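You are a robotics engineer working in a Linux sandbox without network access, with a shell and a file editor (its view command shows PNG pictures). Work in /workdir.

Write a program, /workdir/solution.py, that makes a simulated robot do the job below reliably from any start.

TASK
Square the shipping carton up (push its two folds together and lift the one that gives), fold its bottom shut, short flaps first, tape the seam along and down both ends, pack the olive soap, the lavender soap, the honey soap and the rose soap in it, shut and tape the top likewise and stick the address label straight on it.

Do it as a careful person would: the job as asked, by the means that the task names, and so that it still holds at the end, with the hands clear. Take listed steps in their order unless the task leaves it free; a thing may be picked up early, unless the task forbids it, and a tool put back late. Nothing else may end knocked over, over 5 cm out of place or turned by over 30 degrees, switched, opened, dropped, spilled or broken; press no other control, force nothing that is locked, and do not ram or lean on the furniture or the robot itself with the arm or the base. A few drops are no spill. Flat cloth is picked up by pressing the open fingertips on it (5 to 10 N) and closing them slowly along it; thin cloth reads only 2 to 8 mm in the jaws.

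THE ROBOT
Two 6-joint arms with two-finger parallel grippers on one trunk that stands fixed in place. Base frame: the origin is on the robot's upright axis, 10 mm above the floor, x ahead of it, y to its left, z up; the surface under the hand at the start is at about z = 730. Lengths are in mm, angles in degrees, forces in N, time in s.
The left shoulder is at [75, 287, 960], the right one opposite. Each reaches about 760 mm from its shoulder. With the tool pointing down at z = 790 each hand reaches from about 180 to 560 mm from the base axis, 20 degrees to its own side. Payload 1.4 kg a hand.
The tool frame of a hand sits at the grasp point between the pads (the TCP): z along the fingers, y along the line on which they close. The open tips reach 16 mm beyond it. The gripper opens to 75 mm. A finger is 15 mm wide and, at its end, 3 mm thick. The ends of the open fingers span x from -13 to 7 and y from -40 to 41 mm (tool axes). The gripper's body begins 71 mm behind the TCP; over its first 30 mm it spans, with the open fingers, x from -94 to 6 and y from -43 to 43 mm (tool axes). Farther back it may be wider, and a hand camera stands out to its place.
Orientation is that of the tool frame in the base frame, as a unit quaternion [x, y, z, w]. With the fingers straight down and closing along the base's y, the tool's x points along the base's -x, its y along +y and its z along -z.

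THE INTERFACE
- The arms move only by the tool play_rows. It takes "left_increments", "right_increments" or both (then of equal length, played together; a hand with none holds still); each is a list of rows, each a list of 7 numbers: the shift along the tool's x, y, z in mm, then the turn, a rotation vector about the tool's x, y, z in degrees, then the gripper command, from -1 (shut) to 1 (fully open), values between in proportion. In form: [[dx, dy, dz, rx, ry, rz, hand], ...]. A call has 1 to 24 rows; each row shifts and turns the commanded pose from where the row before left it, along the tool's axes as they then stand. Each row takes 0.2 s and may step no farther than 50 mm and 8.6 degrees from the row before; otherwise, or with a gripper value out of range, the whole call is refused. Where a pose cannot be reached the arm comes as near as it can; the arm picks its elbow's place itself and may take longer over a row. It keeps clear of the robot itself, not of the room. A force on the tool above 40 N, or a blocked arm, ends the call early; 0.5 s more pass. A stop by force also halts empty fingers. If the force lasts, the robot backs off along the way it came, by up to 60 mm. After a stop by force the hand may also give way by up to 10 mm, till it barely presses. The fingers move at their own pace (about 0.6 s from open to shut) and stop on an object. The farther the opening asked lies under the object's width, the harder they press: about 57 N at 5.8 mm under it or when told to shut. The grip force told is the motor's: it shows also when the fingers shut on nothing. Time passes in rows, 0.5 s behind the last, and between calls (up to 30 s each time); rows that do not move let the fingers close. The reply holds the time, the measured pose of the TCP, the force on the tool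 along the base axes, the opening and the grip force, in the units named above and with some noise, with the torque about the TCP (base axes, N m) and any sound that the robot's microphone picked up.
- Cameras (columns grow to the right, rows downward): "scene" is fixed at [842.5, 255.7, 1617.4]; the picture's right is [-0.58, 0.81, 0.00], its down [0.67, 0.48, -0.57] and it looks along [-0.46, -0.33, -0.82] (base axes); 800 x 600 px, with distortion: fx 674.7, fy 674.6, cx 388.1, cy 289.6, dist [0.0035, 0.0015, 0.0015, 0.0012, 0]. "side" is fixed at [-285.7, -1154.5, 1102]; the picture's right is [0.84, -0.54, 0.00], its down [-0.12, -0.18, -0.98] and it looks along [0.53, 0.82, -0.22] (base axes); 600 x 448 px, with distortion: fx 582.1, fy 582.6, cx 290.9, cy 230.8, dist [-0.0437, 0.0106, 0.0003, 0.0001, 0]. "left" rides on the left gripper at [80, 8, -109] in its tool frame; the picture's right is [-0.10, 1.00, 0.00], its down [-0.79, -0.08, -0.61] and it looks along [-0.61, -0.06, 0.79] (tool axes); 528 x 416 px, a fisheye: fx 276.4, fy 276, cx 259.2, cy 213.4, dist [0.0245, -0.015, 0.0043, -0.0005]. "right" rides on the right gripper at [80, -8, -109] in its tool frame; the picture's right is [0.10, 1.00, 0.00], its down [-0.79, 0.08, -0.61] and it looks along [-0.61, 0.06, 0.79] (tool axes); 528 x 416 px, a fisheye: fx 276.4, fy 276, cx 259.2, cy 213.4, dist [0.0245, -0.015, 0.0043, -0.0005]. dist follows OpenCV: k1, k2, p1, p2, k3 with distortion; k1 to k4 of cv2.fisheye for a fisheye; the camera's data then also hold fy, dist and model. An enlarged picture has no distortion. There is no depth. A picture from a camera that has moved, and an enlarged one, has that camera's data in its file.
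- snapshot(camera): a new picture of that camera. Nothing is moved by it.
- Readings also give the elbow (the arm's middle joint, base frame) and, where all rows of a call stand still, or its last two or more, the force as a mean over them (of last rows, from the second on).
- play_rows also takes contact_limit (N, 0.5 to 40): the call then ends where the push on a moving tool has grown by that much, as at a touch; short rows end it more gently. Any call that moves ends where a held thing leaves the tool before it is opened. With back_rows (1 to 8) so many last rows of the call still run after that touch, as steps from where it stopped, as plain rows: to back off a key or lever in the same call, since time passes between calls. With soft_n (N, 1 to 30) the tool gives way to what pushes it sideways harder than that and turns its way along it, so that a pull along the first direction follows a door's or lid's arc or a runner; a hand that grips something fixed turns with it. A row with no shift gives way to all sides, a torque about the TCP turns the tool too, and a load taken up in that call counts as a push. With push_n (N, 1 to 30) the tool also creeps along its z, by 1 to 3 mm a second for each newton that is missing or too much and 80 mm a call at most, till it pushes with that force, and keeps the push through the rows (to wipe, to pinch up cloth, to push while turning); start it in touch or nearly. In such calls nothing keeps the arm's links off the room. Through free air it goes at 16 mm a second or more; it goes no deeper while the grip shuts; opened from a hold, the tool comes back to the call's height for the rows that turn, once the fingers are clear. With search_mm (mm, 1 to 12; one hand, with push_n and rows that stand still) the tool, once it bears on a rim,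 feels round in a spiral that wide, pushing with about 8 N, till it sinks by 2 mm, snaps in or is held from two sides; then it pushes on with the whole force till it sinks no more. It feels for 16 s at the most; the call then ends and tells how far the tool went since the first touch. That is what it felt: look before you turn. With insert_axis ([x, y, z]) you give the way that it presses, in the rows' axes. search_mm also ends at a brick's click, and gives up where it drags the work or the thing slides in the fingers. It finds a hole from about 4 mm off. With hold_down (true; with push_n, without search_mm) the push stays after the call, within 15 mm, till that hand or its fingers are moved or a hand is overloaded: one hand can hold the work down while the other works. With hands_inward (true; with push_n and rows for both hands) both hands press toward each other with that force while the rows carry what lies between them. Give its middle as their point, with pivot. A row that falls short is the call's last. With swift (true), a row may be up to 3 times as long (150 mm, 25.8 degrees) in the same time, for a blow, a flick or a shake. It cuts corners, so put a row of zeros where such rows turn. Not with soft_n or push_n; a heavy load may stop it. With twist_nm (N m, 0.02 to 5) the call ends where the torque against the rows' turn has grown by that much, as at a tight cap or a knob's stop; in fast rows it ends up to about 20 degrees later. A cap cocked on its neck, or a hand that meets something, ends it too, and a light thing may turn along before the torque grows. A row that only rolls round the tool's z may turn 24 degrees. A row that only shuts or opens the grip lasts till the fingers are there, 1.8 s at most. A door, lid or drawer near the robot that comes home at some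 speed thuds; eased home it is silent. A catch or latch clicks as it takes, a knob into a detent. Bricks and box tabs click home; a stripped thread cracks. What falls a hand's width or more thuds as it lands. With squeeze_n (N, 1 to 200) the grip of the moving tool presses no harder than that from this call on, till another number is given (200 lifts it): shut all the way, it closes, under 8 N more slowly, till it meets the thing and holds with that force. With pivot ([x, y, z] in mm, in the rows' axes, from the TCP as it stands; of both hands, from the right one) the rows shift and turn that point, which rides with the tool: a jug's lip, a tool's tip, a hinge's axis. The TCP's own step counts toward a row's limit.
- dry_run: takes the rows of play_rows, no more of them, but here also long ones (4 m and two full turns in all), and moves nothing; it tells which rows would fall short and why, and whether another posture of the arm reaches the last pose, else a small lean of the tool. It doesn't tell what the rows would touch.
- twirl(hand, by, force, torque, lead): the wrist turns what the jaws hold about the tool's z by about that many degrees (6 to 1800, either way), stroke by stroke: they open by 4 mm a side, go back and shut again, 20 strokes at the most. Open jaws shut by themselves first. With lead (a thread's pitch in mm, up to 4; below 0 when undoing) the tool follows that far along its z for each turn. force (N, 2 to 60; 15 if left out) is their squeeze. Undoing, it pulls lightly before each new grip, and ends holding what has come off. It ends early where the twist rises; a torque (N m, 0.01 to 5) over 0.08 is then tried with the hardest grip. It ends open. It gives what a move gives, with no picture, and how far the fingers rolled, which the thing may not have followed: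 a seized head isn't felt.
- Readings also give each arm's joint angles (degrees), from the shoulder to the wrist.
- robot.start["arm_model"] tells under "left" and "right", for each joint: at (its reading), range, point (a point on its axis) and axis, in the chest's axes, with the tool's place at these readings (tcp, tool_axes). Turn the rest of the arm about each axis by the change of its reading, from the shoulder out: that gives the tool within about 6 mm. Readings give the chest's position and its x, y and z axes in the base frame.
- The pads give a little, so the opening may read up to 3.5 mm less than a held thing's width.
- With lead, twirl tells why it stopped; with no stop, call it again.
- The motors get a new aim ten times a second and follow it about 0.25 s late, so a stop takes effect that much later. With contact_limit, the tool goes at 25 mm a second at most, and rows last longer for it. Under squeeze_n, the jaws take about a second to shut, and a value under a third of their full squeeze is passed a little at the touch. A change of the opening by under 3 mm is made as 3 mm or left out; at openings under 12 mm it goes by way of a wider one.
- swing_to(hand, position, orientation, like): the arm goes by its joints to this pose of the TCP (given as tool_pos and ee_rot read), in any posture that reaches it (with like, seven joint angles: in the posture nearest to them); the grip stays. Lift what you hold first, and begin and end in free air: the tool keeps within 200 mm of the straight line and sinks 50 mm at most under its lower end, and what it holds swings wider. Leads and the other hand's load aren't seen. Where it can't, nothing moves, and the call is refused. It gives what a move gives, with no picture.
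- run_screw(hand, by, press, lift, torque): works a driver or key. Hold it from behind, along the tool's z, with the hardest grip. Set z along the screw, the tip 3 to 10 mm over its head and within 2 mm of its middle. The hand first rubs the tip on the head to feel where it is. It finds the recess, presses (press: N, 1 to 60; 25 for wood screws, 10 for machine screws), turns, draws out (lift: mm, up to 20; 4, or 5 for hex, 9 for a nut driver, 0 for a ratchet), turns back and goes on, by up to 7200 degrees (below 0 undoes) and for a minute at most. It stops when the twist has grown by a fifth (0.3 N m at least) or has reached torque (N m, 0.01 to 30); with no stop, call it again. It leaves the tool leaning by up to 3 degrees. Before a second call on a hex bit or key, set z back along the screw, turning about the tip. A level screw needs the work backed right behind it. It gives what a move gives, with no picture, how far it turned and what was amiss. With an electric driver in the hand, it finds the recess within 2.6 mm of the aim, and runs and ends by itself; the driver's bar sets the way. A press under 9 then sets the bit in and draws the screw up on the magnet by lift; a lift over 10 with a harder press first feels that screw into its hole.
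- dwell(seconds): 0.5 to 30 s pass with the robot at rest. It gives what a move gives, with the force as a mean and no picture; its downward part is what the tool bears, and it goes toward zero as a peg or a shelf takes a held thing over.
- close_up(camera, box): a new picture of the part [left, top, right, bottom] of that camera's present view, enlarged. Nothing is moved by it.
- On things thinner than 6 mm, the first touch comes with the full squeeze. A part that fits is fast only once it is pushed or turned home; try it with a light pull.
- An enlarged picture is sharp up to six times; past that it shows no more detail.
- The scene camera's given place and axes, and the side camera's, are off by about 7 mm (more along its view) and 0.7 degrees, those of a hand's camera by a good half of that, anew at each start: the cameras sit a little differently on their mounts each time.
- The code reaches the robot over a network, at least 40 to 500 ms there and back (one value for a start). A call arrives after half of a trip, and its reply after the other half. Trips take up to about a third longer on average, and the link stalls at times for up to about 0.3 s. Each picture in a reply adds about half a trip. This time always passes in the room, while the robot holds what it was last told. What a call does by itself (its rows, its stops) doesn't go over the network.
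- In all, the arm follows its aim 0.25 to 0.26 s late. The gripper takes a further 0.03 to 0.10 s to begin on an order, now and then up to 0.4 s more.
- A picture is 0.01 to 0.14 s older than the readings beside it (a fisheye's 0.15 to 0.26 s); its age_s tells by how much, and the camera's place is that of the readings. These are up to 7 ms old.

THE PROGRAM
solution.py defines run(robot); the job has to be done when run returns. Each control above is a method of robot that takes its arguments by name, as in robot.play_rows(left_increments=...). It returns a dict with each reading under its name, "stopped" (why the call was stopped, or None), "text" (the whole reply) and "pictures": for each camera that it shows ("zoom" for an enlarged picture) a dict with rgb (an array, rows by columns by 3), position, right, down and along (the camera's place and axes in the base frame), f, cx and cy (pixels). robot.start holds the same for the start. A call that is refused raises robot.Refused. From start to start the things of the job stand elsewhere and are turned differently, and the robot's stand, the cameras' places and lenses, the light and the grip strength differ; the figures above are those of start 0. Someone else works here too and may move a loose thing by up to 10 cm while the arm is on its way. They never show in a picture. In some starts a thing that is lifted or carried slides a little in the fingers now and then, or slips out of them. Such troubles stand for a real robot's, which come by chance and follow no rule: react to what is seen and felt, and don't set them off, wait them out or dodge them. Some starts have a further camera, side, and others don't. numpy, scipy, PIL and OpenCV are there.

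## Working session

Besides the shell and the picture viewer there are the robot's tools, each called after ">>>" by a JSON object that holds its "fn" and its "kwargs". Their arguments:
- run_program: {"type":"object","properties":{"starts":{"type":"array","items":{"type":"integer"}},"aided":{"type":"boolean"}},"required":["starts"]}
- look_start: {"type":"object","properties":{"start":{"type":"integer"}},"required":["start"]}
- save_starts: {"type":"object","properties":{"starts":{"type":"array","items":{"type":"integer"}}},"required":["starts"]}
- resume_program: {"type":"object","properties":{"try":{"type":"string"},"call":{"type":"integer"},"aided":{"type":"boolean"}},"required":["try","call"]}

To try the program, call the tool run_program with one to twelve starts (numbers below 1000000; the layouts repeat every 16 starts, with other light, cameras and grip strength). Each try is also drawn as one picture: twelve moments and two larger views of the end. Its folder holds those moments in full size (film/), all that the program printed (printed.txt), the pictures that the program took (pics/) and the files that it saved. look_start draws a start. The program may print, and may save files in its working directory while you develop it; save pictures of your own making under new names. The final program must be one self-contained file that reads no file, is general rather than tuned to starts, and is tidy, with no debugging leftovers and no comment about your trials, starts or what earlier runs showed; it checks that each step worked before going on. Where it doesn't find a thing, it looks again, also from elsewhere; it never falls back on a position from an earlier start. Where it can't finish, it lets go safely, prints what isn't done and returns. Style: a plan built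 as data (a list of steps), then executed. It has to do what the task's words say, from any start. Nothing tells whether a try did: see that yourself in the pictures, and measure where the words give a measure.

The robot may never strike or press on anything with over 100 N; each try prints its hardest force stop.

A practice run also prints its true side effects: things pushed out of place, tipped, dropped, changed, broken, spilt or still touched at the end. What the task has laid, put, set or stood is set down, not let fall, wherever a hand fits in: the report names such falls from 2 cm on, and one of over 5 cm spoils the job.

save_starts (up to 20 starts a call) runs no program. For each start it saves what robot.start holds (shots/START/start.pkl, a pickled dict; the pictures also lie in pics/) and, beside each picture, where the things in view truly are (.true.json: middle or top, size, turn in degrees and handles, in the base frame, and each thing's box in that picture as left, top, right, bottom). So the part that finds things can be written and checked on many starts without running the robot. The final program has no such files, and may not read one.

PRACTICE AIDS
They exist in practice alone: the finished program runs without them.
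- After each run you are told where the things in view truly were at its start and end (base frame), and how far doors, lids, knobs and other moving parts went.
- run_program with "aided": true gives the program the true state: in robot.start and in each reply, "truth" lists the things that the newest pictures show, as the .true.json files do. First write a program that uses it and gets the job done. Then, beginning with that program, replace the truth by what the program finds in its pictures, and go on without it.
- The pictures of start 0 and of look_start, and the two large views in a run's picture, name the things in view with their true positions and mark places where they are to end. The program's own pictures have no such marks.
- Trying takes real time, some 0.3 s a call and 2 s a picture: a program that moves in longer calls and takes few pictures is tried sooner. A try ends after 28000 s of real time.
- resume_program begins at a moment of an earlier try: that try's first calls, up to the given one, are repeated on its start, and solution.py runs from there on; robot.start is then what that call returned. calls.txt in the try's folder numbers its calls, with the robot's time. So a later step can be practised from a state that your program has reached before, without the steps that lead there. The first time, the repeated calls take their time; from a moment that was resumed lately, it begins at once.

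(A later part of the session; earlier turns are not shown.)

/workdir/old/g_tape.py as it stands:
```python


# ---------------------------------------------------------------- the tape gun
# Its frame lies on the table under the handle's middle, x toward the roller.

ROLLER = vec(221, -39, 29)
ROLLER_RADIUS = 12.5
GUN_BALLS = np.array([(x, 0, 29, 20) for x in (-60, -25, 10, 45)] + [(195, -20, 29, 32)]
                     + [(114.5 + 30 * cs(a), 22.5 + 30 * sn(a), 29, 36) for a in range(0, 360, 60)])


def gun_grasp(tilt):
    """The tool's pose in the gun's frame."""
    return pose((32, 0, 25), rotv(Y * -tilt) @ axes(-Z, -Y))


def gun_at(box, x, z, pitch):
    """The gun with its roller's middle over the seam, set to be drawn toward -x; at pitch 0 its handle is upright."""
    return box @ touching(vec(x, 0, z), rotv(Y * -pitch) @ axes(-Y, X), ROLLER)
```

```bash
cd /workdir; cat src/h_turn.py
```

```text
# ---------------------------------------------------------------- turning the carton over

END_TIPS = {side: pose(114 * out) @ fingertips(out, 8) for side, out in zip(SIDES, (-X, X))}
AXLE = vec(0, -50, 108)  # held here between two fingertips, the carton swings round by its own weight
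ROLL = np.array([shift(0, y, 108 * cs(a) + 129 * sn(a) + clear) @ turn(X, -a) @ pose(-AXLE) for a, y, clear in
                 ((0, -50, 0), (25, -58, 5), (50, -68, 14), (63, -31, 8), (76, 5, 5), (90, 40, 2))])
ROLL_STOPS = np.array([pose(apply(T, AXLE), rotv(X * a)) for T, a in zip(ROLL, (22, 0, -22, -22, -22, -22))])
ROLLED = shift(0, 17, 0)
ROLL_ROOM = carried(ROLL, BOX_BODY[::2]).reshape(-1, 3)


def clasp_ways(rig, boxes, stops, without=()):
    """Ways for two fingertips that take the carton by its ends and lead the line between them through some poses."""
    rooms = [Room(rig.table, rig.solids("carton", *without) + [block(box, (-98, -79, 0), (98, 79, 171))])
             for box in (boxes[0], *boxes, boxes[-1])]
    paths = {}
    for side, out in zip(SIDES, (-X, X)):
        ways = np.array([stops[0] @ pose(24 * out), *stops, stops[-1] @ pose(24 * out)]) @ END_TIPS[side][:, None]
        keep = inverse(side, ways)[1].min(1) > 1
        marks = np.min([room.ease(side, ways[keep, k:k + 1]) for k, room in enumerate(rooms)], axis=0)
        check(marks.max(initial=0) > 6, f"no clear way leads the {side} hand to the carton's end")
        paths[side] = ways[keep][(np.where(marks > 6, marks, -99) - 15 * END_TIPS[side][keep, :3, 2] @ out).argmax()]
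    return paths


def clasp(job, boxes, stops):
    rig, paths = job.rig, clasp_ways(job.rig, boxes, stops)
    along = np.array([stops[0], *stops, stops[-1]])[:, :3, 0]
    job.approach(paths, 0)
    for part, force, speed in ((1, 0, 40), (1, 9, 20), (slice(2, -1), 9, 60), (-2, 0, 40), (-1, 0, 80)):
        pushes = {side: (s * force * along[part], TIP) for side, s in zip(SIDES, (1, -1))}
        poses = {side: path[part].copy() for side, path in paths.items()}
        for side in SIDES:
            poses[side][..., :3, 3] += pushes[side][0] / 3
        rig.move(poses, speed=speed, spin=30, push=pushes)
        if speed == 60: DEV(job, 'clasp', SIDES, stops[-1][:3, 3], 550)


def shove_way(box, target, held=AXLE):
    boxes = np.array([blend(box, target, s) for s in (0, 0.5, 1)])
    return boxes, boxes @ pose(held)


def rehearse_turn(job, box, without=()):
    check(distance(apply(box, ROLL_ROOM), job.rig.solids("carton", *without)).min() > 10, "there is no room to roll the carton")
    clasp_ways(job.rig, box @ ROLL, box @ ROLL_STOPS, without)
    stand_way(job, box @ ROLLED, BOX_HALF, without)


def shove_box(job):
    """Slide the carton to where it can be turned over, unless it stands there."""
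    for _ in range(3):
        with suppress(Trouble):
            return rehearse_turn(job, job.box)
        clasp(job, *shove_way(job.box, job.sites["turn"]))
        job.box = job.sites["turn"]
        job.see_carton()
    raise Trouble("the carton does not follow the hands")


def see_stance(job):
    """Tell by the tape on its end which way up the carton is."""
    job.see_carton()
    for side, out in (("right", 1), ("left", -1))[::1 - 2 * (job.attempt % 2)]:
        with suppress(Trouble):
            points = apply(job.box, [(114 * out, y, z) for y in (-50, 50) for z in (25, 145)])
            view = job.watch([side], points, 35, 300, toward=out * job.box[:3, 0])
            shares = {rim: taped_share([view], job.box @ bottom @ end_face(90 - 90 * out), DOWN_END) for rim, bottom in
                      ((RIM_BOTTOM_UP, shift(0, 0, 171)), (RIM_SIDE, shift(0, 85, 79) @ turn(X, -90)), (RIM_UPRIGHT, turn(X, 180)))}
            record(job, 'stance', [view])
            if max(shares.values()) > 0.6:
                job.rim = max(shares, key=lambda rim: (shares[rim], rim == job.rim))
                return job.note_box(flaps=[90 * (job.rim == RIM_BOTTOM_UP)] * 4)
    raise Trouble("it is not to be seen which way up the carton is")


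def roll_box(job):
    """Roll the carton onto its side, its opening toward the robot."""
    if job.rim != RIM_BOTTOM_UP:
        return
    shove_box(job)
    clasp(job, job.box @ ROLL, job.box @ ROLL_STOPS)
    job.box, job.rim, job.shear = job.box @ ROLLED, RIM_SIDE, 90
    see_stance(job)
    check(job.rim != RIM_BOTTOM_UP, "the carton has not rolled")


def right_box(job):
    """Stand the carton on its shut bottom."""
    if job.rim == RIM_SIDE:
        job.box, job.rim = lift_flap(job, job.box, BOX_HALF), RIM_UPRIGHT
        see_stance(job)
    check(job.rim == RIM_UPRIGHT, "the carton has not come upright")
```

```bash
cd /workdir; cat src/a_kin.py src/ab_room.py
```

```text
import math
import re
from contextlib import suppress
from itertools import product

import numpy as np
import cv2
from scipy.spatial.distance import cdist
from scipy.spatial.transform import Rotation
from scipy.optimize import least_squares
from scipy.sparse.csgraph import dijkstra

X, Y, Z = np.eye(3)
SIDES = ("left", "right")
OTHER = {"left": "right", "right": "left"}


def vec(*a):
    return np.array(a, float)


def unit(v):
    v = np.asarray(v, float)
    return v / np.linalg.norm(v)


def rotv(v):
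    """Rotation matrix of a rotation vector in degrees."""
    return cv2.Rodrigues(np.radians(np.asarray(v, float)))[0]


def logr(R):
    return Rotation.from_matrix(R).as_rotvec(degrees=True)


def pose(p=(0, 0, 0), R=None):
    T = np.eye(4)
    T[:3, 3] = p
    if R is not None:
        T[:3, :3] = R
    return T


def shift(x=0.0, y=0.0, z=0.0):
    return pose((x, y, z))


def turn(axis, angle, about=(0, 0, 0)):
    R = rotv(np.asarray(axis, float) * angle)
    return pose(about - R @ np.asarray(about, float), R)


def inv(T):
    return pose(-T[:3, :3].T @ T[:3, 3], T[:3, :3].T)


def apply(T, p):
    return np.asarray(p, float) @ T[:3, :3].T + T[:3, 3]


def axes(z, y):
    """Tool axes with the fingers along z that close as nearly as can be along y."""
    z = unit(z)
    x = unit(np.cross(y, z))
    return np.column_stack([x, np.cross(z, x), z])


def blend(A, B, s):
    R = A[:3, :3] @ rotv(s * logr(A[:3, :3].T @ B[:3, :3]))
    return pose(A[:3, 3] + s * (B[:3, 3] - A[:3, 3]), R)


def apart(A, B):
    """Distance and angle between two poses."""
    return np.linalg.norm(A[:3, 3] - B[:3, 3]), np.linalg.norm(logr(A[:3, :3].T @ B[:3, :3]))


def wrap(a, period=360.0):
    return (a + period / 2) % period - period / 2


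def heading(v):
    return math.degrees(math.atan2(v[1], v[0]))


def sn(angle):
    return math.sin(math.radians(angle))


def cs(angle):
    return math.cos(math.radians(angle))


def level(angle):
    return vec(cs(angle), sn(angle), 0)


def down(yaw=0.0):
    return axes(-Z, level(yaw + 90))


TIP = (0, 0, 16)


def touching(p, R, own=TIP):
    """The tool pose with these axes that has one of the tool's own points at p."""
    return pose(p - R @ vec(*own), R)


ARM_BASE = {"left": vec(60, 300, 960), "right": vec(60, -300, 960)}
LINKS = np.array([[20, 0, 0], [0, 0, 264], [-60, 0, 245], [0, 0, 74], [0, 0, 0], [44, 0, 166.3]], float)
JOINT_AXES = np.array([Z, Y, Y, Y, -X, Z])
JOINT_LOW = vec(-148, -88, 2, -88, -88, -118)
JOINT_HIGH = vec(148, 118, 175, 88, 88, 118)
ZERO_ERRORS = {side: np.zeros(6) for side in SIDES}  # true less read joint angles; the calibration fills them in


def from_base(side, poses):
    return np.linalg.norm((poses[..., :3, 3] - ARM_BASE[side])[..., :2], axis=-1)


def joints_read(side, reading):
    q = reading[side + "_joint angles"]
    s = 1 if side == "right" else -1
    return vec(s * q[0], q[1], q[3], q[4], s * (90 - q[5]), s * q[6])


def joints_told(side, q):
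    s = 1 if side == "right" else -1
    return [float(v) for v in (s * q[0], q[1], 0, q[2], q[3], 90 - s * q[4], s * q[5])]


def hinge(axis, angles):
    """Rotation matrices about one axis, for an array of angles in degrees."""
    a = np.radians(angles)[..., None, None]
    K = np.array([[0, -axis[2], axis[1]], [axis[2], 0, -axis[0]], [-axis[1], axis[0], 0]])
    return np.eye(3) + np.sin(a) * K + (1 - np.cos(a)) * (K @ K)


def chain(side, q):
    """Frames at the six joints (after their turn) and at the tool, for one or many sets of joint angles."""
    q = np.asarray(q, float)
    frames = np.tile(np.eye(4), (7, *q.shape[:-1], 1, 1))
    p, R = ARM_BASE[side], np.eye(3)
    for j in range(7):
        if j < 6:
            R = R @ hinge(JOINT_AXES[j], q[..., j])
        frames[j, ..., :3, :3], frames[j, ..., :3, 3] = R, p
        p = p + R @ LINKS[min(j, 5)]
    return frames


def forward(side, q):
    return chain(side, q)[6]


def inverse(side, T):
    """Joint angles for one or many tool poses, and how far they stay inside their ranges (negative: out of reach)."""
    R = T[..., :3, :3]
    w = T[..., :3, 3] - R @ LINKS[5] - ARM_BASE[side]
    q1 = np.degrees(np.arctan2(w[..., 1], w[..., 0]))
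    R = hinge(Z, -q1) @ R
    q5 = np.degrees(np.arcsin(np.clip(R[..., 1, 2], -1, 1)))
    pitch = (np.arctan2(R[..., 0, 2], R[..., 2, 2]) + 0.5) % (2 * np.pi) - 0.5
    r = np.hypot(w[..., 0], w[..., 1]) - 20 - 74 * np.sin(pitch)
    h = w[..., 2] - 74 * np.cos(pitch)
    d, a, b = np.hypot(r, h), 264.0, math.hypot(245, 60)
    bend = np.arccos(np.clip((d * d - a * a - b * b) / (2 * a * b), -1, 1))
    q2 = np.degrees(np.arctan2(r, h) - np.arctan2(b * np.sin(bend), a + b * np.cos(bend)))
    q3 = np.degrees(bend + math.atan2(60, 245))
    pitch = np.degrees(pitch)
    R = hinge(X, q5) @ hinge(Y, -pitch) @ R
    q = np.stack([q1, q2, q3, pitch - q2 - q3, q5, np.degrees(np.arctan2(R[..., 1, 0], R[..., 0, 0]))], axis=-1)
    read = q - ZERO_ERRORS[side]
    return q, np.minimum(np.minimum(read - JOINT_LOW, JOINT_HIGH - read).min(-1), (a + b - d - 8) / 2)


LINK_MASS = vec(0.15, 1.47, 0.98, 0.47, 0.40, 0.75)
LINK_MIDDLE = np.array([[10, 0, 0], [0, 0, 132], [-54, 0, 122], [0, 0, 55], [-35, 0, 3], [0, 0, 75]], float)
JOINT_GIVE = vec(0, 0.03, 0.04, 0.28, 0.42, 0)
JOINT_PLAY = vec(0, 0, 0, 0.07, 0.07, 0)


def sag(side, q):
    """Degrees by which the joints yield to the arm's weight, unseen by the motors."""
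    frames = chain(side, q)
    middles = np.array([apply(T, m) for T, m in zip(frames, LINK_MIDDLE)])
    torque = np.zeros(6)
    for j in range(6):
        arm = LINK_MASS[j:] @ (middles[j:] - frames[j][:3, 3])
        torque[j] = 9.81e-3 * vec(-arm[1], arm[0], 0) @ frames[j][:3, :3] @ JOINT_AXES[j]
    return JOINT_GIVE * torque + JOINT_PLAY * np.tanh(torque / 0.03)


JOINT_STIFFNESS = vec(260, 200, 280, 8.5, 9, 8)


def leaned(side, q, loads):
    """The joint angles to ask for so that the soft joints rest at q while the tool exerts forces at points of its own."""
    frames = chain(side, q)
    turning = np.einsum("j...ab,jb->j...a", frames[:6, ..., :3, :3], JOINT_AXES)
    torque = sum((np.cross(turning, frames[6, ..., :3, :] @ (*at, 1) - frames[:6, ..., :3, 3]) * force).sum(-1) for force, at in loads)
    return q + np.degrees(np.moveaxis(torque, 0, -1) / 1000 / JOINT_STIFFNESS)


def lean(side, T, loads):
    q = leaned(side, inverse(side, T)[0], loads)
    q[4] = np.clip(q[4], -89, 89)
    return forward(side, q)


# ---------------------------------------------------------------- keeping clear

class Trouble(Exception):
    """A step did not come out as it should."""


def check(fact, otherwise):
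    if not fact:
        raise Trouble(otherwise)


def block(place, low, high):
    """A solid box, given by two opposite corners in the axes of a pose."""
    low, high = vec(*low), vec(*high)
    return inv(place @ pose((low + high) / 2)), np.abs(high - low) / 2


BEAM = block(np.eye(4), (-100, -440, 700), (140, 440, 895))
MAST = block(np.eye(4), (-200, -90, 895), (20, 90, 1800))
BEAM_CORE = block(np.eye(4), (-100, -430, 835), (138, 430, 835))
NO_LOAD = np.zeros((0, 4))
FINGER = np.array([(6, 3, 16), (-6, 3, 16), (6, 6, 0), (-19, 6, 0), (6, 12, -16), (-14, 12, -16), (-34, 12, -16),
                   (7, 20, -33), (-20, 20, -33), (-52, 20, -33), (8, 28, -50), (-18, 28, -50), (-44, 28, -50),
                   (-72, 26, -44), (-94, 28, -52)], float)  # x, thickness, z
FINGERS = np.array([(x, s * y, z, 0) for x, thickness, z in FINGER for y in (0, thickness) for s in (-1, 1)])
PALM = np.array([(x, y, z, 0) for x in (-94, -68, -42, -16, 9) for y in (-43, 43) for z in (-68, -87)]
                + [(-44, 0, z, 30) for z in (-105, -135, -170)] + [(x, 0, -123, 9) for x in (5, 25, 45, 65)]
                + [(-78, 0, -90, 18), (-5, 0, -75, 14), (86, 0, -121, 22)], float)  # balls: x, y, z, radius
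JAW = ((0, 2, 10, 9), (-8, 3, -10, 15), (-6, 8, -34, 16), (-34, 6, -29, 15), (-8, 15, -56, 19), (-46, 14, -54, 19), (-82, 18, -57, 16))
JAWS = np.array([vec(*ball) * (1, s, 1, 1) for ball in JAW for s in (-1, 1)])
FIST = np.array([(-22, 0, -78, 36), (-66, 0, -78, 36), (-44, 0, -125, 33), (-44, 0, -170, 30), (10, 0, -123, 14),
                 (36, 0, -123, 13), (60, 0, -123, 13), (86, 0, -121, 20)], float)
ARM = [(1, (0, 0, 90, 40)), (1, (0, 0, 180, 42)), (2, (0, 0, 0, 57)), (2, (-53, 40, 31, 46)), (2, (-53, -40, 31, 46)),
       (2, (-60, 0, 95, 35)), (2, (-64, 0, 135, 35)), (2, (-64, 0, 172, 35)), (2, (-61, 0, 215, 44)), (3, (-2, 0, 3, 48)),
       (3, (-5, 0, 27, 43)), (3, (-68, 0, 58, 34)), (3, (-72, 0, 82, 31)), (4, (0, 0, 12, 30))]  # joint, ball
ATTITUDES = np.array([rotv(Z * way) @ rotv(Y * -tilt) @ rotv(Z * (roll - way)) @ down()
                      for tilt in range(12, 76, 8) for way in range(0, 360, 15) for roll in range(0, 360, 15)])


def fingertips(normal, slope=15):
    """Poses that touch a plane through the origin with the very tips of the shut fingers."""
    own = np.vstack([FINGERS, PALM])
    heights = normal @ ATTITUDES @ (own[:, :3] - TIP).T - own[:, 3]
    lowest = heights[:, :8].min(1)
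    rise = (heights[:, 8:] - lowest[:, None]) / np.linalg.norm(own[8:, :3] - TIP, axis=1)
    return np.array([touching(-lowest[k] * normal, ATTITUDES[k]) for k in np.flatnonzero(rise.min(1) > sn(slope))])


def placed(side, q, own):
    """Centres and radii of the arm's balls and of those that ride with the tool, at one or many postures."""
    frames = chain(side, q)
    tool = own[..., :3] @ np.swapaxes(frames[6][..., :3, :3], -1, -2) + frames[6][..., None, :3, 3]
    arm = np.stack([frames[j][..., :3, :3] @ ball[:3] + frames[j][..., :3, 3] for j, ball in ARM], axis=-2)
    return np.concatenate([tool, arm], axis=-2), np.r_[own.reshape(-1, *own.shape[-2:])[0, :, 3], [ball[3] for _, ball in ARM]]


def opened(fingers, opening, *rest):
    """A hand's balls with its fingers at one or many openings."""
    own = np.vstack([fingers, *rest])
    spread = np.zeros(own.shape)
    spread[:len(fingers), 1] = np.resize((-0.5, 0.5), len(fingers))
    return own + np.multiply.outer(opening, spread)


def bulk(side, q, opening, load):
    return placed(side, q, opened(JAWS, opening, FIST, load))


def sweep(side, poses, opening, load=NO_LOAD, margin=0):
    """An arm's balls at some poses: their centres where they truly are and where the robot reckons, and their radii."""
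    q = inverse(side, np.array(poses))[0]
    centres, radii = bulk(side, [q, q - ZERO_ERRORS[side]], opening, load)
    return centres.reshape(2, -1, 3), np.tile(radii + margin, len(q))


def hidden(eyes, points, centres, radii):
    """Whether a ball lies between each eye and each point."""
    line = points - eyes[..., None, :]
    off = centres - eyes[..., None, :]
    length = (line**2).sum(-1)[..., None]
    both = line @ np.swapaxes(off, -1, -2)
    s = np.clip(both / length, 0, 1)
    return ((off**2).sum(-1)[..., None, :] - 2 * s * both + s * s * length < radii**2).any(-1)


def distance(points, solids):
    """How far points lie outside the nearest of the solids (negative: inside)."""
    least = np.full(np.shape(points)[:-1], 999.0)
    for inside, half in solids:
        d = np.abs(apply(inside, points)) - half
        least = np.minimum(least, np.linalg.norm(np.maximum(d, 0), axis=-1) + np.minimum(d.max(-1), 0))
    return least


def off_body(points, radii):
    """How far an arm's balls stay outside the zone that the robot keeps free round its beam."""
    return (distance(points, [BEAM_CORE]) - 30 - np.maximum(radii, 22)).min(-1)


def lattice(low, high, gap=45):
    return np.array(list(product(*(np.linspace(a, b, 2 + int((b - a) / gap)) for a, b in zip(low, high)))))


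def carried(poses, points):
    """Points given in the axes of a pose, at each of many poses."""
    poses = np.asarray(poses)
    return np.asarray(points, float) @ np.swapaxes(poses[..., :3, :3], -1, -2) + poses[..., None, :3, 3]


class Room:
    """The obstacles round one arm, and the force that its fingertips are to exert among them."""

    def __init__(self, table, solids, other=None, push=None):
        self.table, self.solids, self.other, self.push = table, solids, other, push

    def clearance(self, side, q, opening=0.0, load=NO_LOAD):
        own = opened(FINGERS, opening, PALM, load)
        points, radii = placed(side, q, own)
        least = (distance(points, self.solids) - radii).min(-1)
        # The table's height is known better than the rest, and the fingertips may touch it.
        least = np.minimum(least, 3 * (points[..., 16:, 2] - radii[16:] - self.table).min(-1))
        # The robot keeps the posture that is asked for off itself, not the one that results.
        asked = (q if self.push is None else leaned(side, q, [(self.push, TIP)])) - ZERO_ERRORS[side]
        least = np.minimum(least, off_body(*placed(side, asked, own)))
        if self.other is not None:
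            for posture, others in zip((q, asked), self.other[0]):
                points, radii = bulk(side, posture, opening, load)
                gaps = (cdist(points.reshape(-1, 3), others) - self.other[1]).min(1)
                least = np.minimum(least, (gaps.reshape(points.shape[:-1]) - radii).min(-1))
        return least

    def ease(self, side, paths, opening=0.0, load=NO_LOAD):
        """A mark for each path, from its least clearance and joint margin; one over zero can be gone."""
        q, margin = inverse(side, np.asarray(paths))
        marks = 1.5 * margin.min(-1)
        fit = marks > 0
        if fit.any():
            both = np.stack([marks[fit], self.clearance(side, q[fit], opening, load).min(-1)])
            marks[fit] = np.minimum(both, 18).min(0) + 0.1 * np.minimum(both, 30).min(0) + 0.02 * np.minimum(both, 50).sum(0)
        return marks

    def choose(self, side, paths, what, opening=0.0, load=NO_LOAD, dislike=0.0, judged=slice(None)):
        """The easiest of some paths, judged by all or some of their poses."""
        paths = np.asarray(paths)
        marks = self.ease(side, paths[:, judged], opening, load)
        if marks.max() < 1:
            raise Trouble(f"the {side} hand has no clear way to {what}")
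        return paths[np.where(marks < 1, -999, marks - dislike).argmax()]

    def route(self, side, start, end, opening, load):
        """Poses to go through by the joints, from one pose to another."""
        ends = [start, end]
        near = [shift(0, 0, up) @ T @ shift(0, 0, -back) for T in ends for up, back in
                ((0, 60), (0, 130), (70, 0), (150, 0), (240, 0), (100, 80))]
        near += [pose(70 * level(way) + 80 * Z) @ T for T in ends for way in range(0, 360, 90)]
        q, margin = inverse(side, np.array(ends + near))
        high = [(a, *rest) for a in (q[0, 0], q[1, 0], 0) for rest in ((-5, 85, 55, 0, 0), (-25, 115, 45, 0, 0))]
        raised = [np.clip(a - lift, JOINT_LOW + 5, JOINT_HIGH - 5) for a in q[:2]
                  for lift in (vec(0, 15, 0, 0, 0, 0), vec(0, 35, 0, 0, 0, 0))]
        nodes = np.vstack([q[:2], q[2:][margin[2:] > 5], high, raised])
        at_ends = self.clearance(side, q[:2], opening, load) - 1
        needed = min(*at_ends, 2) - 3
        costs = np.abs((nodes[:, None] - nodes) * (1.5, 1.5, 1, 1, 1, 1)).max(-1) + 8
        least = np.full(costs.shape, np.nan)
        while True:
            before = dijkstra(costs, indices=0, return_predecessors=True)[1]
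            way = [1]
            while way[0] != 0:
                way.insert(0, before[way[0]])
            untried = [(a, b) for a, b in zip(way, way[1:]) if np.isnan(least[a, b])]
            if not untried:
                break
            for a, b in untried:
                steps = np.linspace(nodes[a], nodes[b], int(costs[a, b] / 2))
                clearance = self.clearance(side, steps, opening, load)
                wanted = (at_ends + 0.7 * np.abs(steps[:, None] - q[:2]).max(-1)).min(1, initial=25)
                least[a, b] = clearance.min()
                costs[a, b] += 20 * (wanted - clearance).max(initial=0) + 1000 * (least[a, b] < needed)
        check(least[way[:-1], way[1:]].min() >= needed, f"no way is clear for the {side} hand")
        return forward(side, nodes[way[1:]])
```

```bash
cd /workdir; cat src/g_tape.py
```

```text
# ---------------------------------------------------------------- taping

ROLLER = vec(220, -33, 29)  # in the gun's frame
OVER, BESIDE = 12, 126  # where the roller's middle is as it touches the carton's top or its end
DOWN_END = (12, 20, 28)  # how far below the top the tape is looked for
GUN_BALLS = np.array([(x, 0, 29, 20) for x in (-60, -25, 10, 45)] + [(195, -15, 29, 32)]
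                     + [(115 + 30 * cs(a), 25 + 30 * sn(a), 29, 36) for a in range(0, 360, 60)])
HUB = np.array([(115, 25, 54) + 36.5 * level(a) for a in range(0, 360, 10)])
GUN_GRASP = pose((32, 0, 25), rotv(Y * -20) @ axes(-Z, -Y))
SLIDING_GRASPS = np.array([GUN_GRASP] + [pose((x, 0, z), rotv(Y * pitch) @ axes(-Z, Y)) for x, z, pitch in
                                         ((-12, 27, 0), (-12, 27, -20), (-12, 27, -35), (14, 32, 0))])
STROKE = ((BESIDE + 25, -55, -15), (BESIDE, -12, -15), (104, OVER, 5), (10, OVER, 15), (-40, OVER, 35), (-90, OVER, 52),
          (-BESIDE, 0, 55), (-BESIDE, -55, 55), (-BESIDE - 40, -55, 15))  # the roller's x and z, the gun's pitch
BRACES = list(product((-85, -70, -55, -40), (35, 45, 55, 65), range(-75, 1, 15), range(0, 360, 30)))  # x, tilt, way, roll
BRACE_POSES = np.array([touching(vec(x, 58, 0), rotv(Z * way) @ rotv(Y * -tilt) @ down(roll)) for x, tilt, way, roll in BRACES])


def gun_at(top, stops):
    """The gun with its roller over the seam, set to be drawn toward -x; at pitch 0 its handle is upright."""
    return np.expand_dims(top, -3) @ np.array([touching(vec(x, 0, z), rotv(Y * -pitch) @ axes(-Y, X), ROLLER)
                                               for x, z, pitch in stops])


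def stroke_marks(rig, tops, without=()):
    """How easily cartons with these tops are taped."""
    guns, room = gun_at(tops, STROKE), Room(rig.table, rig.solids("carton", "gun", *without))
    clear = (distance(carried(guns, GUN_BALLS[:, :3]), room.solids) - GUN_BALLS[:, 3]).min((1, 2))
    return np.minimum(room.ease("right", guns @ GUN_GRASP, 22), clear)


def pick_marks(rig, low):
    """How easily the right hand comes down on the gun's handle, in each of some poses."""
    return Room(rig.table, rig.solids("gun")).ease("right", np.stack([shift(0, 0, 60) @ low, low], 1), 60)


def brace_way(rig, top, grasp, without=()):
    """The left hand's way onto the carton's corner, beside the gun as it goes down the end."""
    ending = gun_at(top, STROKE[3:-1])
    taping = sweep("right", [*ending, *gun_at(top, [(-BESIDE - 9, -10, 55), STROKE[-1]])] @ grasp, 22, margin=8)
    guns = [solid for gun in ending for solid in moved(GUN, gun)]
    room = Room(rig.table, rig.solids("carton", *without) + guns, taping, -20 * Z)
    braces = top @ BRACE_POSES
    low = (FINGERS[:, :3] @ braces[:, 2, :3].T).min(0) - 16 * braces[:, 2, 2]
    braces[:, 2, 3] -= low
    return room.choose("left", np.stack([shift(0, 0, 40) @ braces, braces], 1), "the carton's corner",
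                       dislike=vec(*(tilt / 10 - x / 30 for x, tilt, *_ in BRACES)) + 50 * (low < -6))


def hold_gun(hand, held):
    hand.take("gun", held, 4.2, (100, 10, 27), GUN_BALLS)


def gun_seat(view, tool):
    """The gun's pose in the tool's axes, by its red hub, or None where that does not show."""
    def seat(values):
        return inv(GUN_GRASP) @ turn(Y, values[1], GUN_GRASP[:3, 3]) @ turn(Z, values[2], GUN_GRASP[:3, 3]) @ shift(values[0])

    layer = evidence(view, lambda *tint: 2 * np.maximum(red_look(*tint), 0) - 1)
    values, shown, amiss = fit([view], [[layer]], lambda v: [[apply(tool @ seat(v), HUB)]], (0, 0, 0), (4, 4, 3), 25)
    log_held(JOB[0], view, values, shown, amiss)
    return seat(values) if shown > 0.35 and amiss < 0.2 else None


def see_held_gun(job):
    """See how the gun sits in the fingers."""
    hand = job.rig["right"]
    view = job.look("right")
    seat = gun_seat(view, view.place @ inv(hand.mount @ hand.mount_error))
    check(17 < hand.width < 27 and seat is not None, "the tape gun is not in the fingers")
    hold_gun(hand, seat)


def grip_gun(job, grasp):
    rig = job.rig
    job.hover("right", "gun", grasp, 60)
    rig.move({"right": job.scene["gun"] @ grasp}, speed=80)
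    rig.grip({"right": 0})
    check(17 < rig["right"].width < 27, "the tape gun is not in the fingers")


def slide_gun(job, places, dislike=0.0):
    """Slide the gun over the table to the best of some places."""
    rig, scene = job.rig, job.scene
    marks = np.array([np.minimum(pick_marks(rig, places @ grasp), pick_marks(rig, scene["gun"] @ grasp[None]))
                      for grasp in SLIDING_GRASPS])
    check(marks.max() > 1, "no hand can turn the tape gun")
    way, k = np.unravel_index(np.where(marks < 1, -999, marks - dislike).argmax(), marks.shape)
    grasp = SLIDING_GRASPS[way]
    log('  dock', rel(scene["gun"], places[k]), way, round(marks[way, k]))
    grip_gun(job, grasp)
    rig.move({"right": [blend(scene["gun"], places[k], s) @ grasp for s in (0.5, 1)]}, speed=80, spin=30)
    rig.grip({"right": 60})
    rig.move({"right": shift(0, 0, 60) @ places[k] @ grasp})
    scene.note("gun", places[k])
    scene.find("gun", [job.look("right")], places[k])


def take_gun(job):
    """Take the gun as the taping needs it; where the wrist does not turn so far, turn the gun first."""
    rig, hand, scene = job.rig, job.rig["right"], job.scene
    if hand.holds == "gun":
        return
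    job.see("gun", ["right"])
    job.gun_home = scene["gun"] if job.gun_home is None else job.gun_home
    if pick_marks(rig, scene["gun"] @ GUN_GRASP[None])[0] < 8:
        moves = np.array(list(product(range(-60, 61, 30), range(-90, 91, 30), range(-20, 81, 10))))
        places = np.array([slid(scene["gun"], move) for move in moves])
        balls = carried(places, GUN_BALLS[:, :3])
        slide_gun(job, places, np.abs(moves) @ (0.03, 0.03, 0.05) + 3 * wanting(pick_marks(rig, places @ GUN_GRASP), 10, 22)
                  + wanting((distance(balls, rig.solids("gun")) - GUN_BALLS[:, 3]).min(1), 15, 90)
                  + wanting(scene.inland(balls[:, 2:]).min(1), 0, 40))
    grip_gun(job, GUN_GRASP)
    scene.forget("gun")
    hold_gun(hand, inv(GUN_GRASP))
    rig.move({"right": shift(0, 0, 70) @ hand.goal}, speed=80)
    see_held_gun(job)


def put_gun_down(job):
    rig, hand, place = job.rig, job.rig["right"], job.scene["gun"]
    if hand.holds != "gun":
        return
    rig.travel("right", shift(0, 0, 70) @ place @ inv(hand.held))
    see_held_gun(job)
    low = place @ inv(hand.held)
    rig.move({"right": shift(0, 0, 15) @ low}, speed=80)
    rig.move({"right": low}, speed=30)
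    hand.release()
    rig.move({"right": low})
    rig.grip({"right": 60})
    rig.move({"right": shift(0, 0, 60) @ low})
    job.scene.note("gun", place)
    job.scene.find("gun", [job.look("right")], place)


def return_gun(job):
    """Leave the gun as it was found."""
    for _ in range(3):
        gap, angle = apart(job.scene["gun"], job.gun_home)
        if gap < 15 and angle < 7:
            return
        job.see("gun", ["right"])
        slide_gun(job, job.gun_home[None])
    raise Trouble("the tape gun does not lie as it did")


def tape(job):
    """Lay tape up one end, along the seam and down the other end, and cut it; the left hand keeps the carton shut."""
    take_gun(job)
    rig, left, right = job.rig, job.rig["left"], job.rig["right"]
    top = job.box @ shift(0, 0, job.rim + 4)
    along = top[:3, 0]

    def draw(stops, force=(0, 0, 0), speed=50):
        rig.move({"right": gun_at(top, stops) @ inv(right.held)}, speed=speed,
                 push={"right": (vec(*force), apply(right.held, ROLLER))})
        log_roller(job, top, stops)

    brace = brace_way(rig, top, inv(right.held))
    hold = [top @ touching(vec(-80, 0, up), rotv(Y * -40) @ axes(-Z, Y)) for up in (60, 30, 0)]
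    left.opening = 64
    rig.travel("left", hold[0])
    rig.move({"left": hold[1:2 + (job.flaps[1] > 80)]}, speed=50)
    for force in (14, 22):
        rig.move({"left": hold[2]}, speed=40, push={"left": (-force * Z, TIP)})
    job.note_box(flaps=(90, 90, 90, 90))
    rig.travel("right", gun_at(top, STROKE)[0] @ inv(right.held))
    see_held_gun(job)
    draw([(BESIDE, -55, -15)])
    draw([(BESIDE, -55, -15), (BESIDE, -12, -15)], -4 * along, 40)
    draw([(BESIDE - 3, -10, -15), (BESIDE - 5, 4, -10), (110, 10, 0)])
    draw([(104, OVER, 5), (10, OVER, 15)], -6 * Z)
    rig.ease_off("left")
    rig.move({"left": pose(-40 * along) @ hold[0]})
    left.opening = 0
    rig.travel("left", brace[0])
    rig.move({"left": brace[1]}, speed=50)
    rig.move({"left": brace[1]}, push={"left": (-20 * Z, TIP)})
    draw([(-40, OVER, 35), (-90, OVER, 52), (-102, OVER, 53)], -6 * Z)
    draw([(-112, OVER, 54), (-BESIDE - 6, 6, 55), (-BESIDE - 9, -16, 55)])
    draw([(-BESIDE, -16, 55), (-BESIDE, -55, 55)], 4 * along, 40)
    draw([(-BESIDE, -55, 30)], 2 * along)
    draw([(-BESIDE - 40, -55, 15)])
    rig.ease_off("left")
    rig.move({"left": brace[0]})
    job.free("left")
    draw([(-BESIDE - 40, 40, 15)], speed=120)
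    put_gun_down(job)
    check_tape(job)


def taped_share(views, face, along):
    """The share of a line on one of the carton's faces that some view shows more orange than the card on both sides."""
    points, more = apply(face, grid(along, (-50, -8, 8, 50), 0)), np.full(len(along), -np.inf)
    for view in views:
        orange = view.sample(points, cv2.blur(view.tints[0] + view.tints[1], (3, 3)))
        clear = view.sample(points, view.clear).min(1) > 0.9
        more = np.maximum(more, np.where(clear, orange[:, 1:3].min(1) - orange[:, ::3].mean(1), -np.inf))
    if len(views) and more.min() < 0.2: log('  orange', I(100 * more[np.isfinite(more)]))
    return np.sum(more > 0.1) / max(np.isfinite(more).sum(), 1)


def shows_tape(job, views, sides, face, along, **sight):
    """Whether tape lies along a line. Glare takes its colour away, so it is also looked at from elsewhere."""
    while len(views) < 4 and taped_share(views, face, along) < 0.85:
        views.append(job.watch(sides, apply(face, [(along[0], -50, 0), (along[-1], 50, 0)]), earlier=views, **sight))
        record(job, 'tape', views[-1:], end=face)
    return taped_share(views, face, along) > 0.6


def end_face(way):
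    """One of the carton's ends, from the middle of its shut top: x leads down it and z out of it."""
    return turn(Z, way) @ shift(114, 0, 0) @ turn(Y, 90)


def check_tape(job):
    views = job.see_carton(["right"])
    top = job.box @ shift(0, 0, job.rim + 4)
    check(shows_tape(job, views, SIDES, top, range(-100, 101, 20)), "the tape does not cover the seam")
    for side, way in (("right", 0), ("left", 180)):
        end = top @ end_face(way)
        check(shows_tape(job, [], [side], end, DOWN_END, steep=35, far=260, toward=end[:3, 2]), "the tape does not go down an end")
```

```bash
cd /workdir; cat src/b_rig.py src/e_job.py
```

```text
# ---------------------------------------------------------------- the robot

FELL_SHORT = r"(left|right) hand out of reach.*?row (\d+).*?short by ([\d.]+) mm and ([\d.]+) degrees"


def camera_pose(picture):
    R = np.column_stack([picture["right"], picture["down"], picture["along"]])
    return pose(picture["position"], Rotation.from_matrix(R).as_matrix())


class View:
    """A picture together with the place and lens of its camera."""

    def __init__(self, picture, place):
        self.rgb = np.ascontiguousarray(picture["rgb"])
        self.place = place
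        self.focal = vec(picture["f"], picture.get("fy", picture["f"]))
        self.centre = vec(picture["cx"], picture["cy"])
        self.fisheye = picture.get("model") == "fisheye"
        self.dist = picture.get("dist")

    def stretch(self, t):
        k = self.dist
        return 1 + t**2 * (k[0] + t**2 * (k[1] + t**2 * (k[2] + t**2 * k[3])))

    def project(self, points):
        p = apply(inv(self.place), points)
        if self.fisheye:
            r = np.maximum(np.hypot(p[..., 0], p[..., 1]), 1e-9)
            t = np.minimum(np.arctan2(r, p[..., 2]), 1.7)
            scale = t * self.stretch(t) / r
        else:
            scale = 1 / np.maximum(p[..., 2], 1.0)
        return p[..., :2] * scale[..., None] * self.focal + self.centre

    def own_rays(self, pixels):
        a = (np.asarray(pixels, float) - self.centre) / self.focal
        r = np.maximum(np.linalg.norm(a, axis=-1, keepdims=True), 1e-9)
        t = np.arctan(r)
        if self.fisheye:
            for _ in range(8):
                t = r / self.stretch(t)
        return np.concatenate([a / r * np.sin(t), np.cos(t)], axis=-1)

    def rays(self, pixels):
        return self.own_rays(pixels) @ self.place[:3, :3].T

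    def on_level(self, pixels, z):
        d = self.rays(pixels)
        return self.place[:3, 3] + d * (z - self.place[2, 3]) / np.minimum(d[..., 2:], -1e-3)

    def sample(self, points, image=None):
        """Colours (or another layer's values) seen at a 2-D array of points; zero outside the picture."""
        uv = self.project(points).astype(np.float32)
        return cv2.remap(self.rgb if image is None else image, uv[..., 0], uv[..., 1], cv2.INTER_LINEAR)


class Hand:
    """One arm: what it was last told, and how its true pose differs from the motors' readings."""

    def __init__(self, side, reading):
        self.side = side
        ZERO_ERRORS[side] = np.zeros(6)
        self.mount = None
        self.mount_error = self.base_error = np.eye(4)
        self.note(reading)
        self.aim, self.astray = self.read, False
        self.pressing_at = None
        self.opening = self.width
        self.release()

    def take(self, name, held, weight, middle, balls):
        """Note a thing in the fingers: its pose in the tool's axes, and its weight, middle and bulk in its own."""
        self.holds, self.held = name, held
        self.burden = (weight * Z, apply(held, middle))
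        self.load = np.c_[apply(held, balls[:, :3]), balls[:, 3]]

    def release(self):
        self.take(None, np.eye(4), 0, TIP, NO_LOAD)

    def note(self, reading):
        side = self.side
        self.joints = joints_read(side, reading)
        self.read = forward(side, self.joints)
        self.read[:3, 3] = reading[side + "_tool_pos"]
        self.force = vec(*reading.get(side + "_mean force", reading[side + "_wrist_force"]))
        self.moment = vec(*reading[side + "_moment"])
        self.width = reading[side + "_gripper_width"]

    def give_up_aim(self):
        self.aim, self.pressing_at, self.astray = self.read, None, True

    def row(self, A, B):
        step = inv(A) @ B
        return [float(v) for v in (*step[:3, 3], *logr(step[:3, :3]), np.clip(self.opening / 37.5 - 1, -1, 1))]

    def to_true(self, T):
        q = inverse(self.side, T)[0]
        return self.base_error @ forward(self.side, q + ZERO_ERRORS[self.side] + sag(self.side, q))

    def to_read(self, T):
        q = inverse(self.side, inv(self.base_error) @ T)[0] - ZERO_ERRORS[self.side]
        return forward(self.side, np.clip(q - sag(self.side, q), JOINT_LOW - 1, JOINT_HIGH + 1))

    @property
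    def pose(self):
        return self.to_true(self.read)

    @property
    def goal(self):
        return self.to_true(self.aim) if self.pressing_at is None else self.pressing_at


class Rig:
    """Moves the hands through true poses, round what is known to stand on the table, and takes pictures."""

    def __init__(self, robot):
        self.robot = robot
        self.hands = {side: Hand(side, robot.start) for side in SIDES}
        self.reply = robot.start
        self.table = 740.0
        self.things = {}

    def __getitem__(self, side):
        return self.hands[side]

    def note(self, reply, touch=False, moving=()):
        """Take in the readings. After a stop, the robot goes on from where the stopped hand is."""
        self.reply, stopped = reply, reply["stopped"]
        for hand in self.hands.values():
            hand.note(reply)
        if stopped and not touch:
            for side in SIDES:
                self[side].astray = True
                if side in stopped or side in moving:
                    self[side].give_up_aim()
            raise Trouble(stopped)

    def solids(self, *without):
        return [BEAM, MAST] + [solid for name, own in self.things.items() if name not in without for solid in own]

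    def room(self, side, *without, more=()):
        """What one hand has to keep clear of: the table, the things on it and the other arm."""
        other = self[OTHER[side]]
        return Room(self.table, self.solids(*without) + list(more), sweep(other.side, [other.pose], other.width, other.load))

    def move(self, paths, speed=150.0, spin=40.0, push=None, **options):
        """Take each hand through its poses (mm and degrees a second), exerting the forces in push on the way.

        Tells whether it ended at a touch that was asked for; any other stop is a trouble."""
        hands, ahead = [self[side] for side in paths], []
        for hand in hands:
            path = np.reshape(paths[hand.side], (-1, 4, 4))
            hand.pressing_at = path[-1]
            forces, at = (push or {}).get(hand.side, (np.zeros(3), TIP))
            ahead.append([hand.to_read(lean(hand.side, T, [(F, at), hand.burden]))
                          for T, F in zip(path, np.broadcast_to(forces, (len(path), 3)))])
        ahead = [[own[min(k, len(own) - 1)] for own in ahead] for k in range(max(map(len, ahead)))]
        stuck = 0
        while ahead:
            aims = [[hand.aim for hand in hands]]
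            for target in ahead:
                legs = list(zip(aims[-1], target))
                spans = np.array([apart(*leg) for leg in legs]) / (0.2 * min(speed, 240), 0.2 * min(spin, 42))
                n = max(1, math.ceil(spans.max() - 1e-6))
                aims += [[blend(*leg, (i + 1) / n) for leg in legs] for i in range(n)]
            done, short = self.play(hands, aims[:25], options)
            if self.reply["stopped"]:
                return True
            ahead = aims[done + 1:]
            if short:
                ahead, stuck = ahead[2:] or ahead[-1:], stuck + 1
            if stuck > 6:
                for hand in hands:
                    hand.pressing_at = hand.pose
                raise Trouble("an arm cannot follow its way")
        return False

    def play(self, hands, aims, options):
        """One call. Tells how many rows were played, and whether the last of them fell short."""
        parts = list(zip(*aims))
        rows = {hand.side + "_increments": [hand.row(A, B) for A, B in zip(part, part[1:])] for hand, part in zip(hands, parts)}
        self.note(self.robot.play_rows(**rows, **options), "contact_limit" in options, [hand.side for hand in hands])
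        short = {side: rest for side, *rest in re.findall(FELL_SHORT, self.reply["text"])}
        done = max((int(row) for row, *_ in short.values()), default=len(aims) - 1)
        for hand, part in zip(hands, parts):
            hand.aim = part[done]
            if self.reply["stopped"]:
                hand.aim, hand.pressing_at = self.nearest(part, hand.read), None
            elif hand.side in short:
                missing = vec(*short[hand.side][1:]).sum() / (sum(apart(part[done - 1], part[done])) + 1e-6)
                hand.aim, hand.astray = blend(part[done], part[done - 1], min(missing, 1)), True
        return done, bool(short)

    @staticmethod
    def nearest(part, T):
        between = [blend(A, B, s) for A, B in zip(part, part[1:]) for s in np.linspace(0, 1, 12)]
        return min(between, key=lambda A: sum(apart(A, T)))

    def swing(self, goals, **options):
        """Go through the poses by the joints."""
        stages = {side: inverse(side, np.array([self[side].goal, *np.reshape(T, (-1, 4, 4))]))[0]
                  for side, T in goals.items()}
        paths = {side: [] for side in goals}
        for k in range(min(map(len, stages.values())) - 1):
            n, worst = 1, 1.0
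            while worst >= 1:
                n = math.ceil(n * worst)
                legs = {side: forward(side, np.linspace(q[k], q[k + 1], n + 1)) for side, q in stages.items()}
                worst = max((vec(*apart(A, B)) / (45, 8)).max() for leg in legs.values() for A, B in zip(leg, leg[1:]))
            for side, leg in legs.items():
                paths[side] += list(leg[1:])
        return self.move(paths, **{"speed": 240, "spin": 42, **options})

    def travel(self, side, T, *without):
        """Go to a pose in free air by a way that is clear."""
        hand = self[side]
        self.swing({side: self.room(side, *without).route(side, hand.goal, T, max(hand.opening, hand.width), hand.load)})
        if vec(*apart(hand.pose, T)) @ (1, 2) > 40:
            hand.give_up_aim()
            raise Trouble(f"the {side} hand has not got where it should")
        if hand.astray:
            with suppress(self.robot.Refused):
                self.note(self.robot.swing_to(hand=side, position=hand.aim[:3, 3].tolist(), like=joints_told(side, hand.joints),
                                              orientation=Rotation.from_matrix(hand.aim[:3, :3]).as_quat().tolist()))
                hand.astray = False

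    def feel_table(self, side, T):
        """Lower a hand that is over a pose in which it should just touch; tells how much higher it does."""
        hand = self[side]
        for believed in (1, 3, 6, 6):  # The joints' friction may feel like a touch.
            touched = self.move({side: shift(0, 0, -14) @ T}, speed=20, contact_limit=4)
            if not touched or hand.pose[2, 3] < T[2, 3] + believed:
                break
        return hand.pose[2, 3] - T[2, 3]

    def ease_off(self, *sides):
        self.move({side: self[side].goal for side in sides}, speed=80)

    def grip(self, openings, squeeze=200):
        for side, opening in openings.items():
            self[side].opening = opening
        rows = {side + "_increments": [self[side].row(np.eye(4), np.eye(4))] * 2 for side in openings}
        self.note(self.robot.play_rows(**rows, squeeze_n=squeeze))

    def rest(self, seconds=0.5):
        self.note(self.robot.dwell(seconds=seconds))

    def look(self, side, box=None):
        if box is None:
            picture = self.robot.snapshot(camera=side)["pictures"][side]
        else:
            picture = self.robot.close_up(camera=side, box=[int(v) for v in box])["pictures"]["zoom"]
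        hand = self[side]
        read = camera_pose(picture) @ inv(hand.mount)
        view = View(picture, hand.to_true(read) @ hand.mount @ hand.mount_error)
        view.side, view.read = side, read
        view.arms = {own.side: (own.joints, own.width, NO_LOAD if own.holds == "label" else own.load)
                     for own in self.hands.values()}
        return view


# ---------------------------------------------------------------- what is known of the work

SIGHTS = np.array([turn(Z, way) @ turn(X, -90 - steep) @ turn(Z, roll) @ shift(0, 0, -1) @ turn(X, -14)
                   for way in range(0, 360, 15) for steep in (30, 42, 54, 66, 78) for roll in range(-90, 91, 30)])
RESTS = np.array([(out, back, 110, 65, 0, 0) for out in (0, -20, 15, -40) for back in (-20, -35)])  # the right arm's


class Job:
    def __init__(self, robot):
        self.rig = Rig(robot)
        self.scene = Scene(self.rig)
        self.lying, self.shear, self.fold_level = None, 2, 0.0
        self.box, self.rim, self.flaps = None, None, [0, 0, 0, 0]
        self.sites, self.gun_home, self.attempt = {}, None, 0
        self.packed, self.handled = [], None
        self.peeled, self.label = None, None

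    def look(self, side):
        view, hand = self.rig.look(side), self.rig[side]
        note_robot(view, hand.mount @ hand.mount_error)
        view.tints = tints(view, self.scene.casts[side])
        return view

    def sight(self, side, points, steep, far, earlier, toward):
        """The best pose from which a hand's camera sees some points, and how much it is disliked."""
        rig, hand, room = self.rig, self.rig[side], self.rig.room(side)
        cameras = np.concatenate([SIGHTS] * 3)
        reach = np.repeat(vec(1, 0.85, 1.2) * far, len(SIGHTS))
        dislike = np.abs(np.degrees(np.arcsin(cameras[:, 2, 3])) - steep) / 4 + np.abs(reach - far) / 40
        dislike -= 25 * cameras[:, :3, 3] @ toward
        cameras[:, :3, 3] = points.mean(0) + cameras[:, :3, 3] * reach[:, None]
        poses = cameras @ inv(hand.mount)
        q, margin = inverse(side, poses)
        q, poses, eyes, dislike = (a[margin > 4] for a in (q, poses, cameras[:, :3, 3], dislike))
        if not len(q):
            return np.inf, side, None
        screens = [solid for own in rig.things.values() if distance(points, own).min() > 12 for solid in own]
        unseen = hidden(eyes, points, room.other[0][0], room.other[1] + 10)
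        unseen |= entry(eyes[:, None], points - eyes[:, None], screens) < 1
        clearance = room.clearance(side, q, 75, hand.load)
        dislike += np.abs(q - hand.joints).max(1) / 30 + 20 * unseen.mean(1) + np.maximum(0, 45 - clearance) / 3
        dislike += 1000 * (clearance < 12) + sum(15 * step(np.linalg.norm(eyes - view.place[:3, 3], axis=1), 250, 50)
                                                 for view in earlier)
        return dislike.min(), side, poses[dislike.argmin()]

    def watch(self, sides, points, steep=60, far=380, earlier=(), toward=(0, 0, 0)):
        """A picture of some points by one of the given hands, from elsewhere than some earlier ones."""
        rig = self.rig
        sights = [self.sight(side, np.array(points), steep, far, earlier, vec(*toward)) for side in sides]
        dislike, side, T = min(sights, key=lambda sight: sight[0])
        check(dislike < 500, "no camera gets a good view")
        rig.travel(side, T)
        if rig[side].opening < 70 and not rig[side].holds:
            rig.grip({side: 75})
        rig.rest()
        return self.look(side)

    def free(self, side, coming=()):
        """Take a hand up and out of the other's way, also of some poses that the other is going to take."""
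        rig, hand, other = self.rig, self.rig[side], self.rig[OTHER[side]]
        poses = forward(side, RESTS * (1 if side == "right" else vec(-1, 1, 1, 1, 1, 1)))
        centres, radii = sweep(other.side, [other.pose, *coming], 75, other.load)
        marks = sum(Room(rig.table, rig.solids(), (centres, radii + margin)).ease(side, poses[:, None], 75, hand.load)
                    for margin in (0, 50))
        rest = poses[(marks - np.arange(len(poses))).argmax()]
        if sum(apart(rest, hand.goal)) > 5:
            rig.travel(side, rest)

    def approach(self, paths, opening):
        """Bring hands to the beginnings of their paths; any other hand gets out of the way."""
        rig = self.rig
        for side in SIDES:
            other = OTHER[side]
            if side not in paths or other in paths and rig.room(other, *rig.things).ease(other, [paths[other][:1]])[0] < 15:
                self.free(side, paths[other])
        rig.grip(opening if isinstance(opening, dict) else dict.fromkeys(paths, opening))
        for side, path in paths.items():
            rig.travel(side, path[0])

    def either_hand(self, paths, what, opening, dislike, without=()):
        """The hand and the number of the path that are easiest, of some paths at the carton.

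        A rehearsal, which leaves some things out, asks for a margin that the work itself may use up."""
        room = Room(self.rig.table, self.rig.solids("carton", *without))
        marks = np.array([room.ease(side, paths, opening) for side in SIDES])
        check(marks.max() > (1 if without else -6), f"no hand has a clear way to {what}")
        side, k = np.unravel_index(np.where(marks < 1, marks - 999, marks - dislike).argmax(), marks.shape)
        return SIDES[side], k

    def seek(self, name, sides=SIDES):
        """Find a rigid thing again: where it last was, then from elsewhere, then all over the table."""
        scene, views = self.scene, []
        points = np.vstack([corners(solid) for solid in moved(KINDS[name].solids, scene[name])])
        for far in (330, 400):
            views.append(self.watch(sides, points, 68, far, views))
            if scene.find(name, views, scene[name]):
                return True
        views += [self.watch(SIDES, [(450, y, self.rig.table)], 66, 420) for y in (250, 0, -250, -500)]
        return scene.find(name, views)

    def see(self, name, sides=SIDES):
        check(self.seek(name, sides), f"the {name} is not to be seen")

    def hover(self, side, name, grasp, opening):
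        """Go over a thing, ready to take it, and see from there that it still lies where it did."""
        rig, scene, before = self.rig, self.scene, self.scene[name]
        rig[side].opening = opening
        rig.travel(side, shift(0, 0, 60) @ before @ grasp)
        rig.rest()
        check(scene.find(name, [self.look(side)], before), f"the {name} is no longer under the hand")
        if name in SOAP_HUES and apart(before, scene[name])[1] > 90:
            scene.note(name, scene[name] @ turn(Z, 180))
        gap, angle = apart(before, scene[name])
        check(gap < 15 and angle < 10, f"the {name} has been moved")

    def note_tube(self, lying, shear):
        self.lying, self.shear = lying, shear
        self.rig.things["carton"] = tube_solids(lying, shear)

    def note_box(self, box=None, flaps=None, shear=None):
        self.box = self.box if box is None else box
        self.flaps = self.flaps if flaps is None else list(flaps)
        self.shear = shear or self.shear
        self.rig.things["carton"] = carton_solids(self.box, self.rim, self.flaps, self.shear)

    def see_carton(self, sides=SIDES, worked=(), doubt=lambda: False):
        """Find the carton again, lying or standing, and the angles of the flaps that were worked on."""
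        views = []
        for allowed in (0.12, 0.2, 0.3):
            before = self.lying if self.box is None else self.box
            if self.box is None:
                points = np.vstack([corners(solid) for solid in tube_solids(self.lying, self.shear)])
                views.append(self.watch(sides, points, 55, 420, views, -0.4 * self.lying[:3, 1]))
            else:
                self.note_box()
                points = apply(self.box, [(x, y, self.rim) for x in (-110, 0, 110) for y in (-75, 75)])
                views.append(self.watch(sides, points, earlier=views))
            layers = self.scene.layers("carton", views, packed_look if self.packed else card_look, points.mean(0))
            if self.box is None:
                *state, shown, amiss = fit_tube(views, layers, self.lying, self.shear)
                log_carton(self, views, state, shown, amiss, worked)
                self.note_tube(*state)
            else:
                *state, shown, amiss = fit_box(views, layers, self.box, self.rim, self.flaps, self.shear, worked)
                log_carton(self, views, state, shown, amiss, worked)
                self.note_box(*state)
            surprise = vec(*apart(before, state[0])) @ (1, 2) > 60 or len(views) == 1 and doubt()
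            if shown > 0.4 and amiss < allowed * shown and not surprise:
                return views
        raise Trouble("the carton is not to be made out")
```

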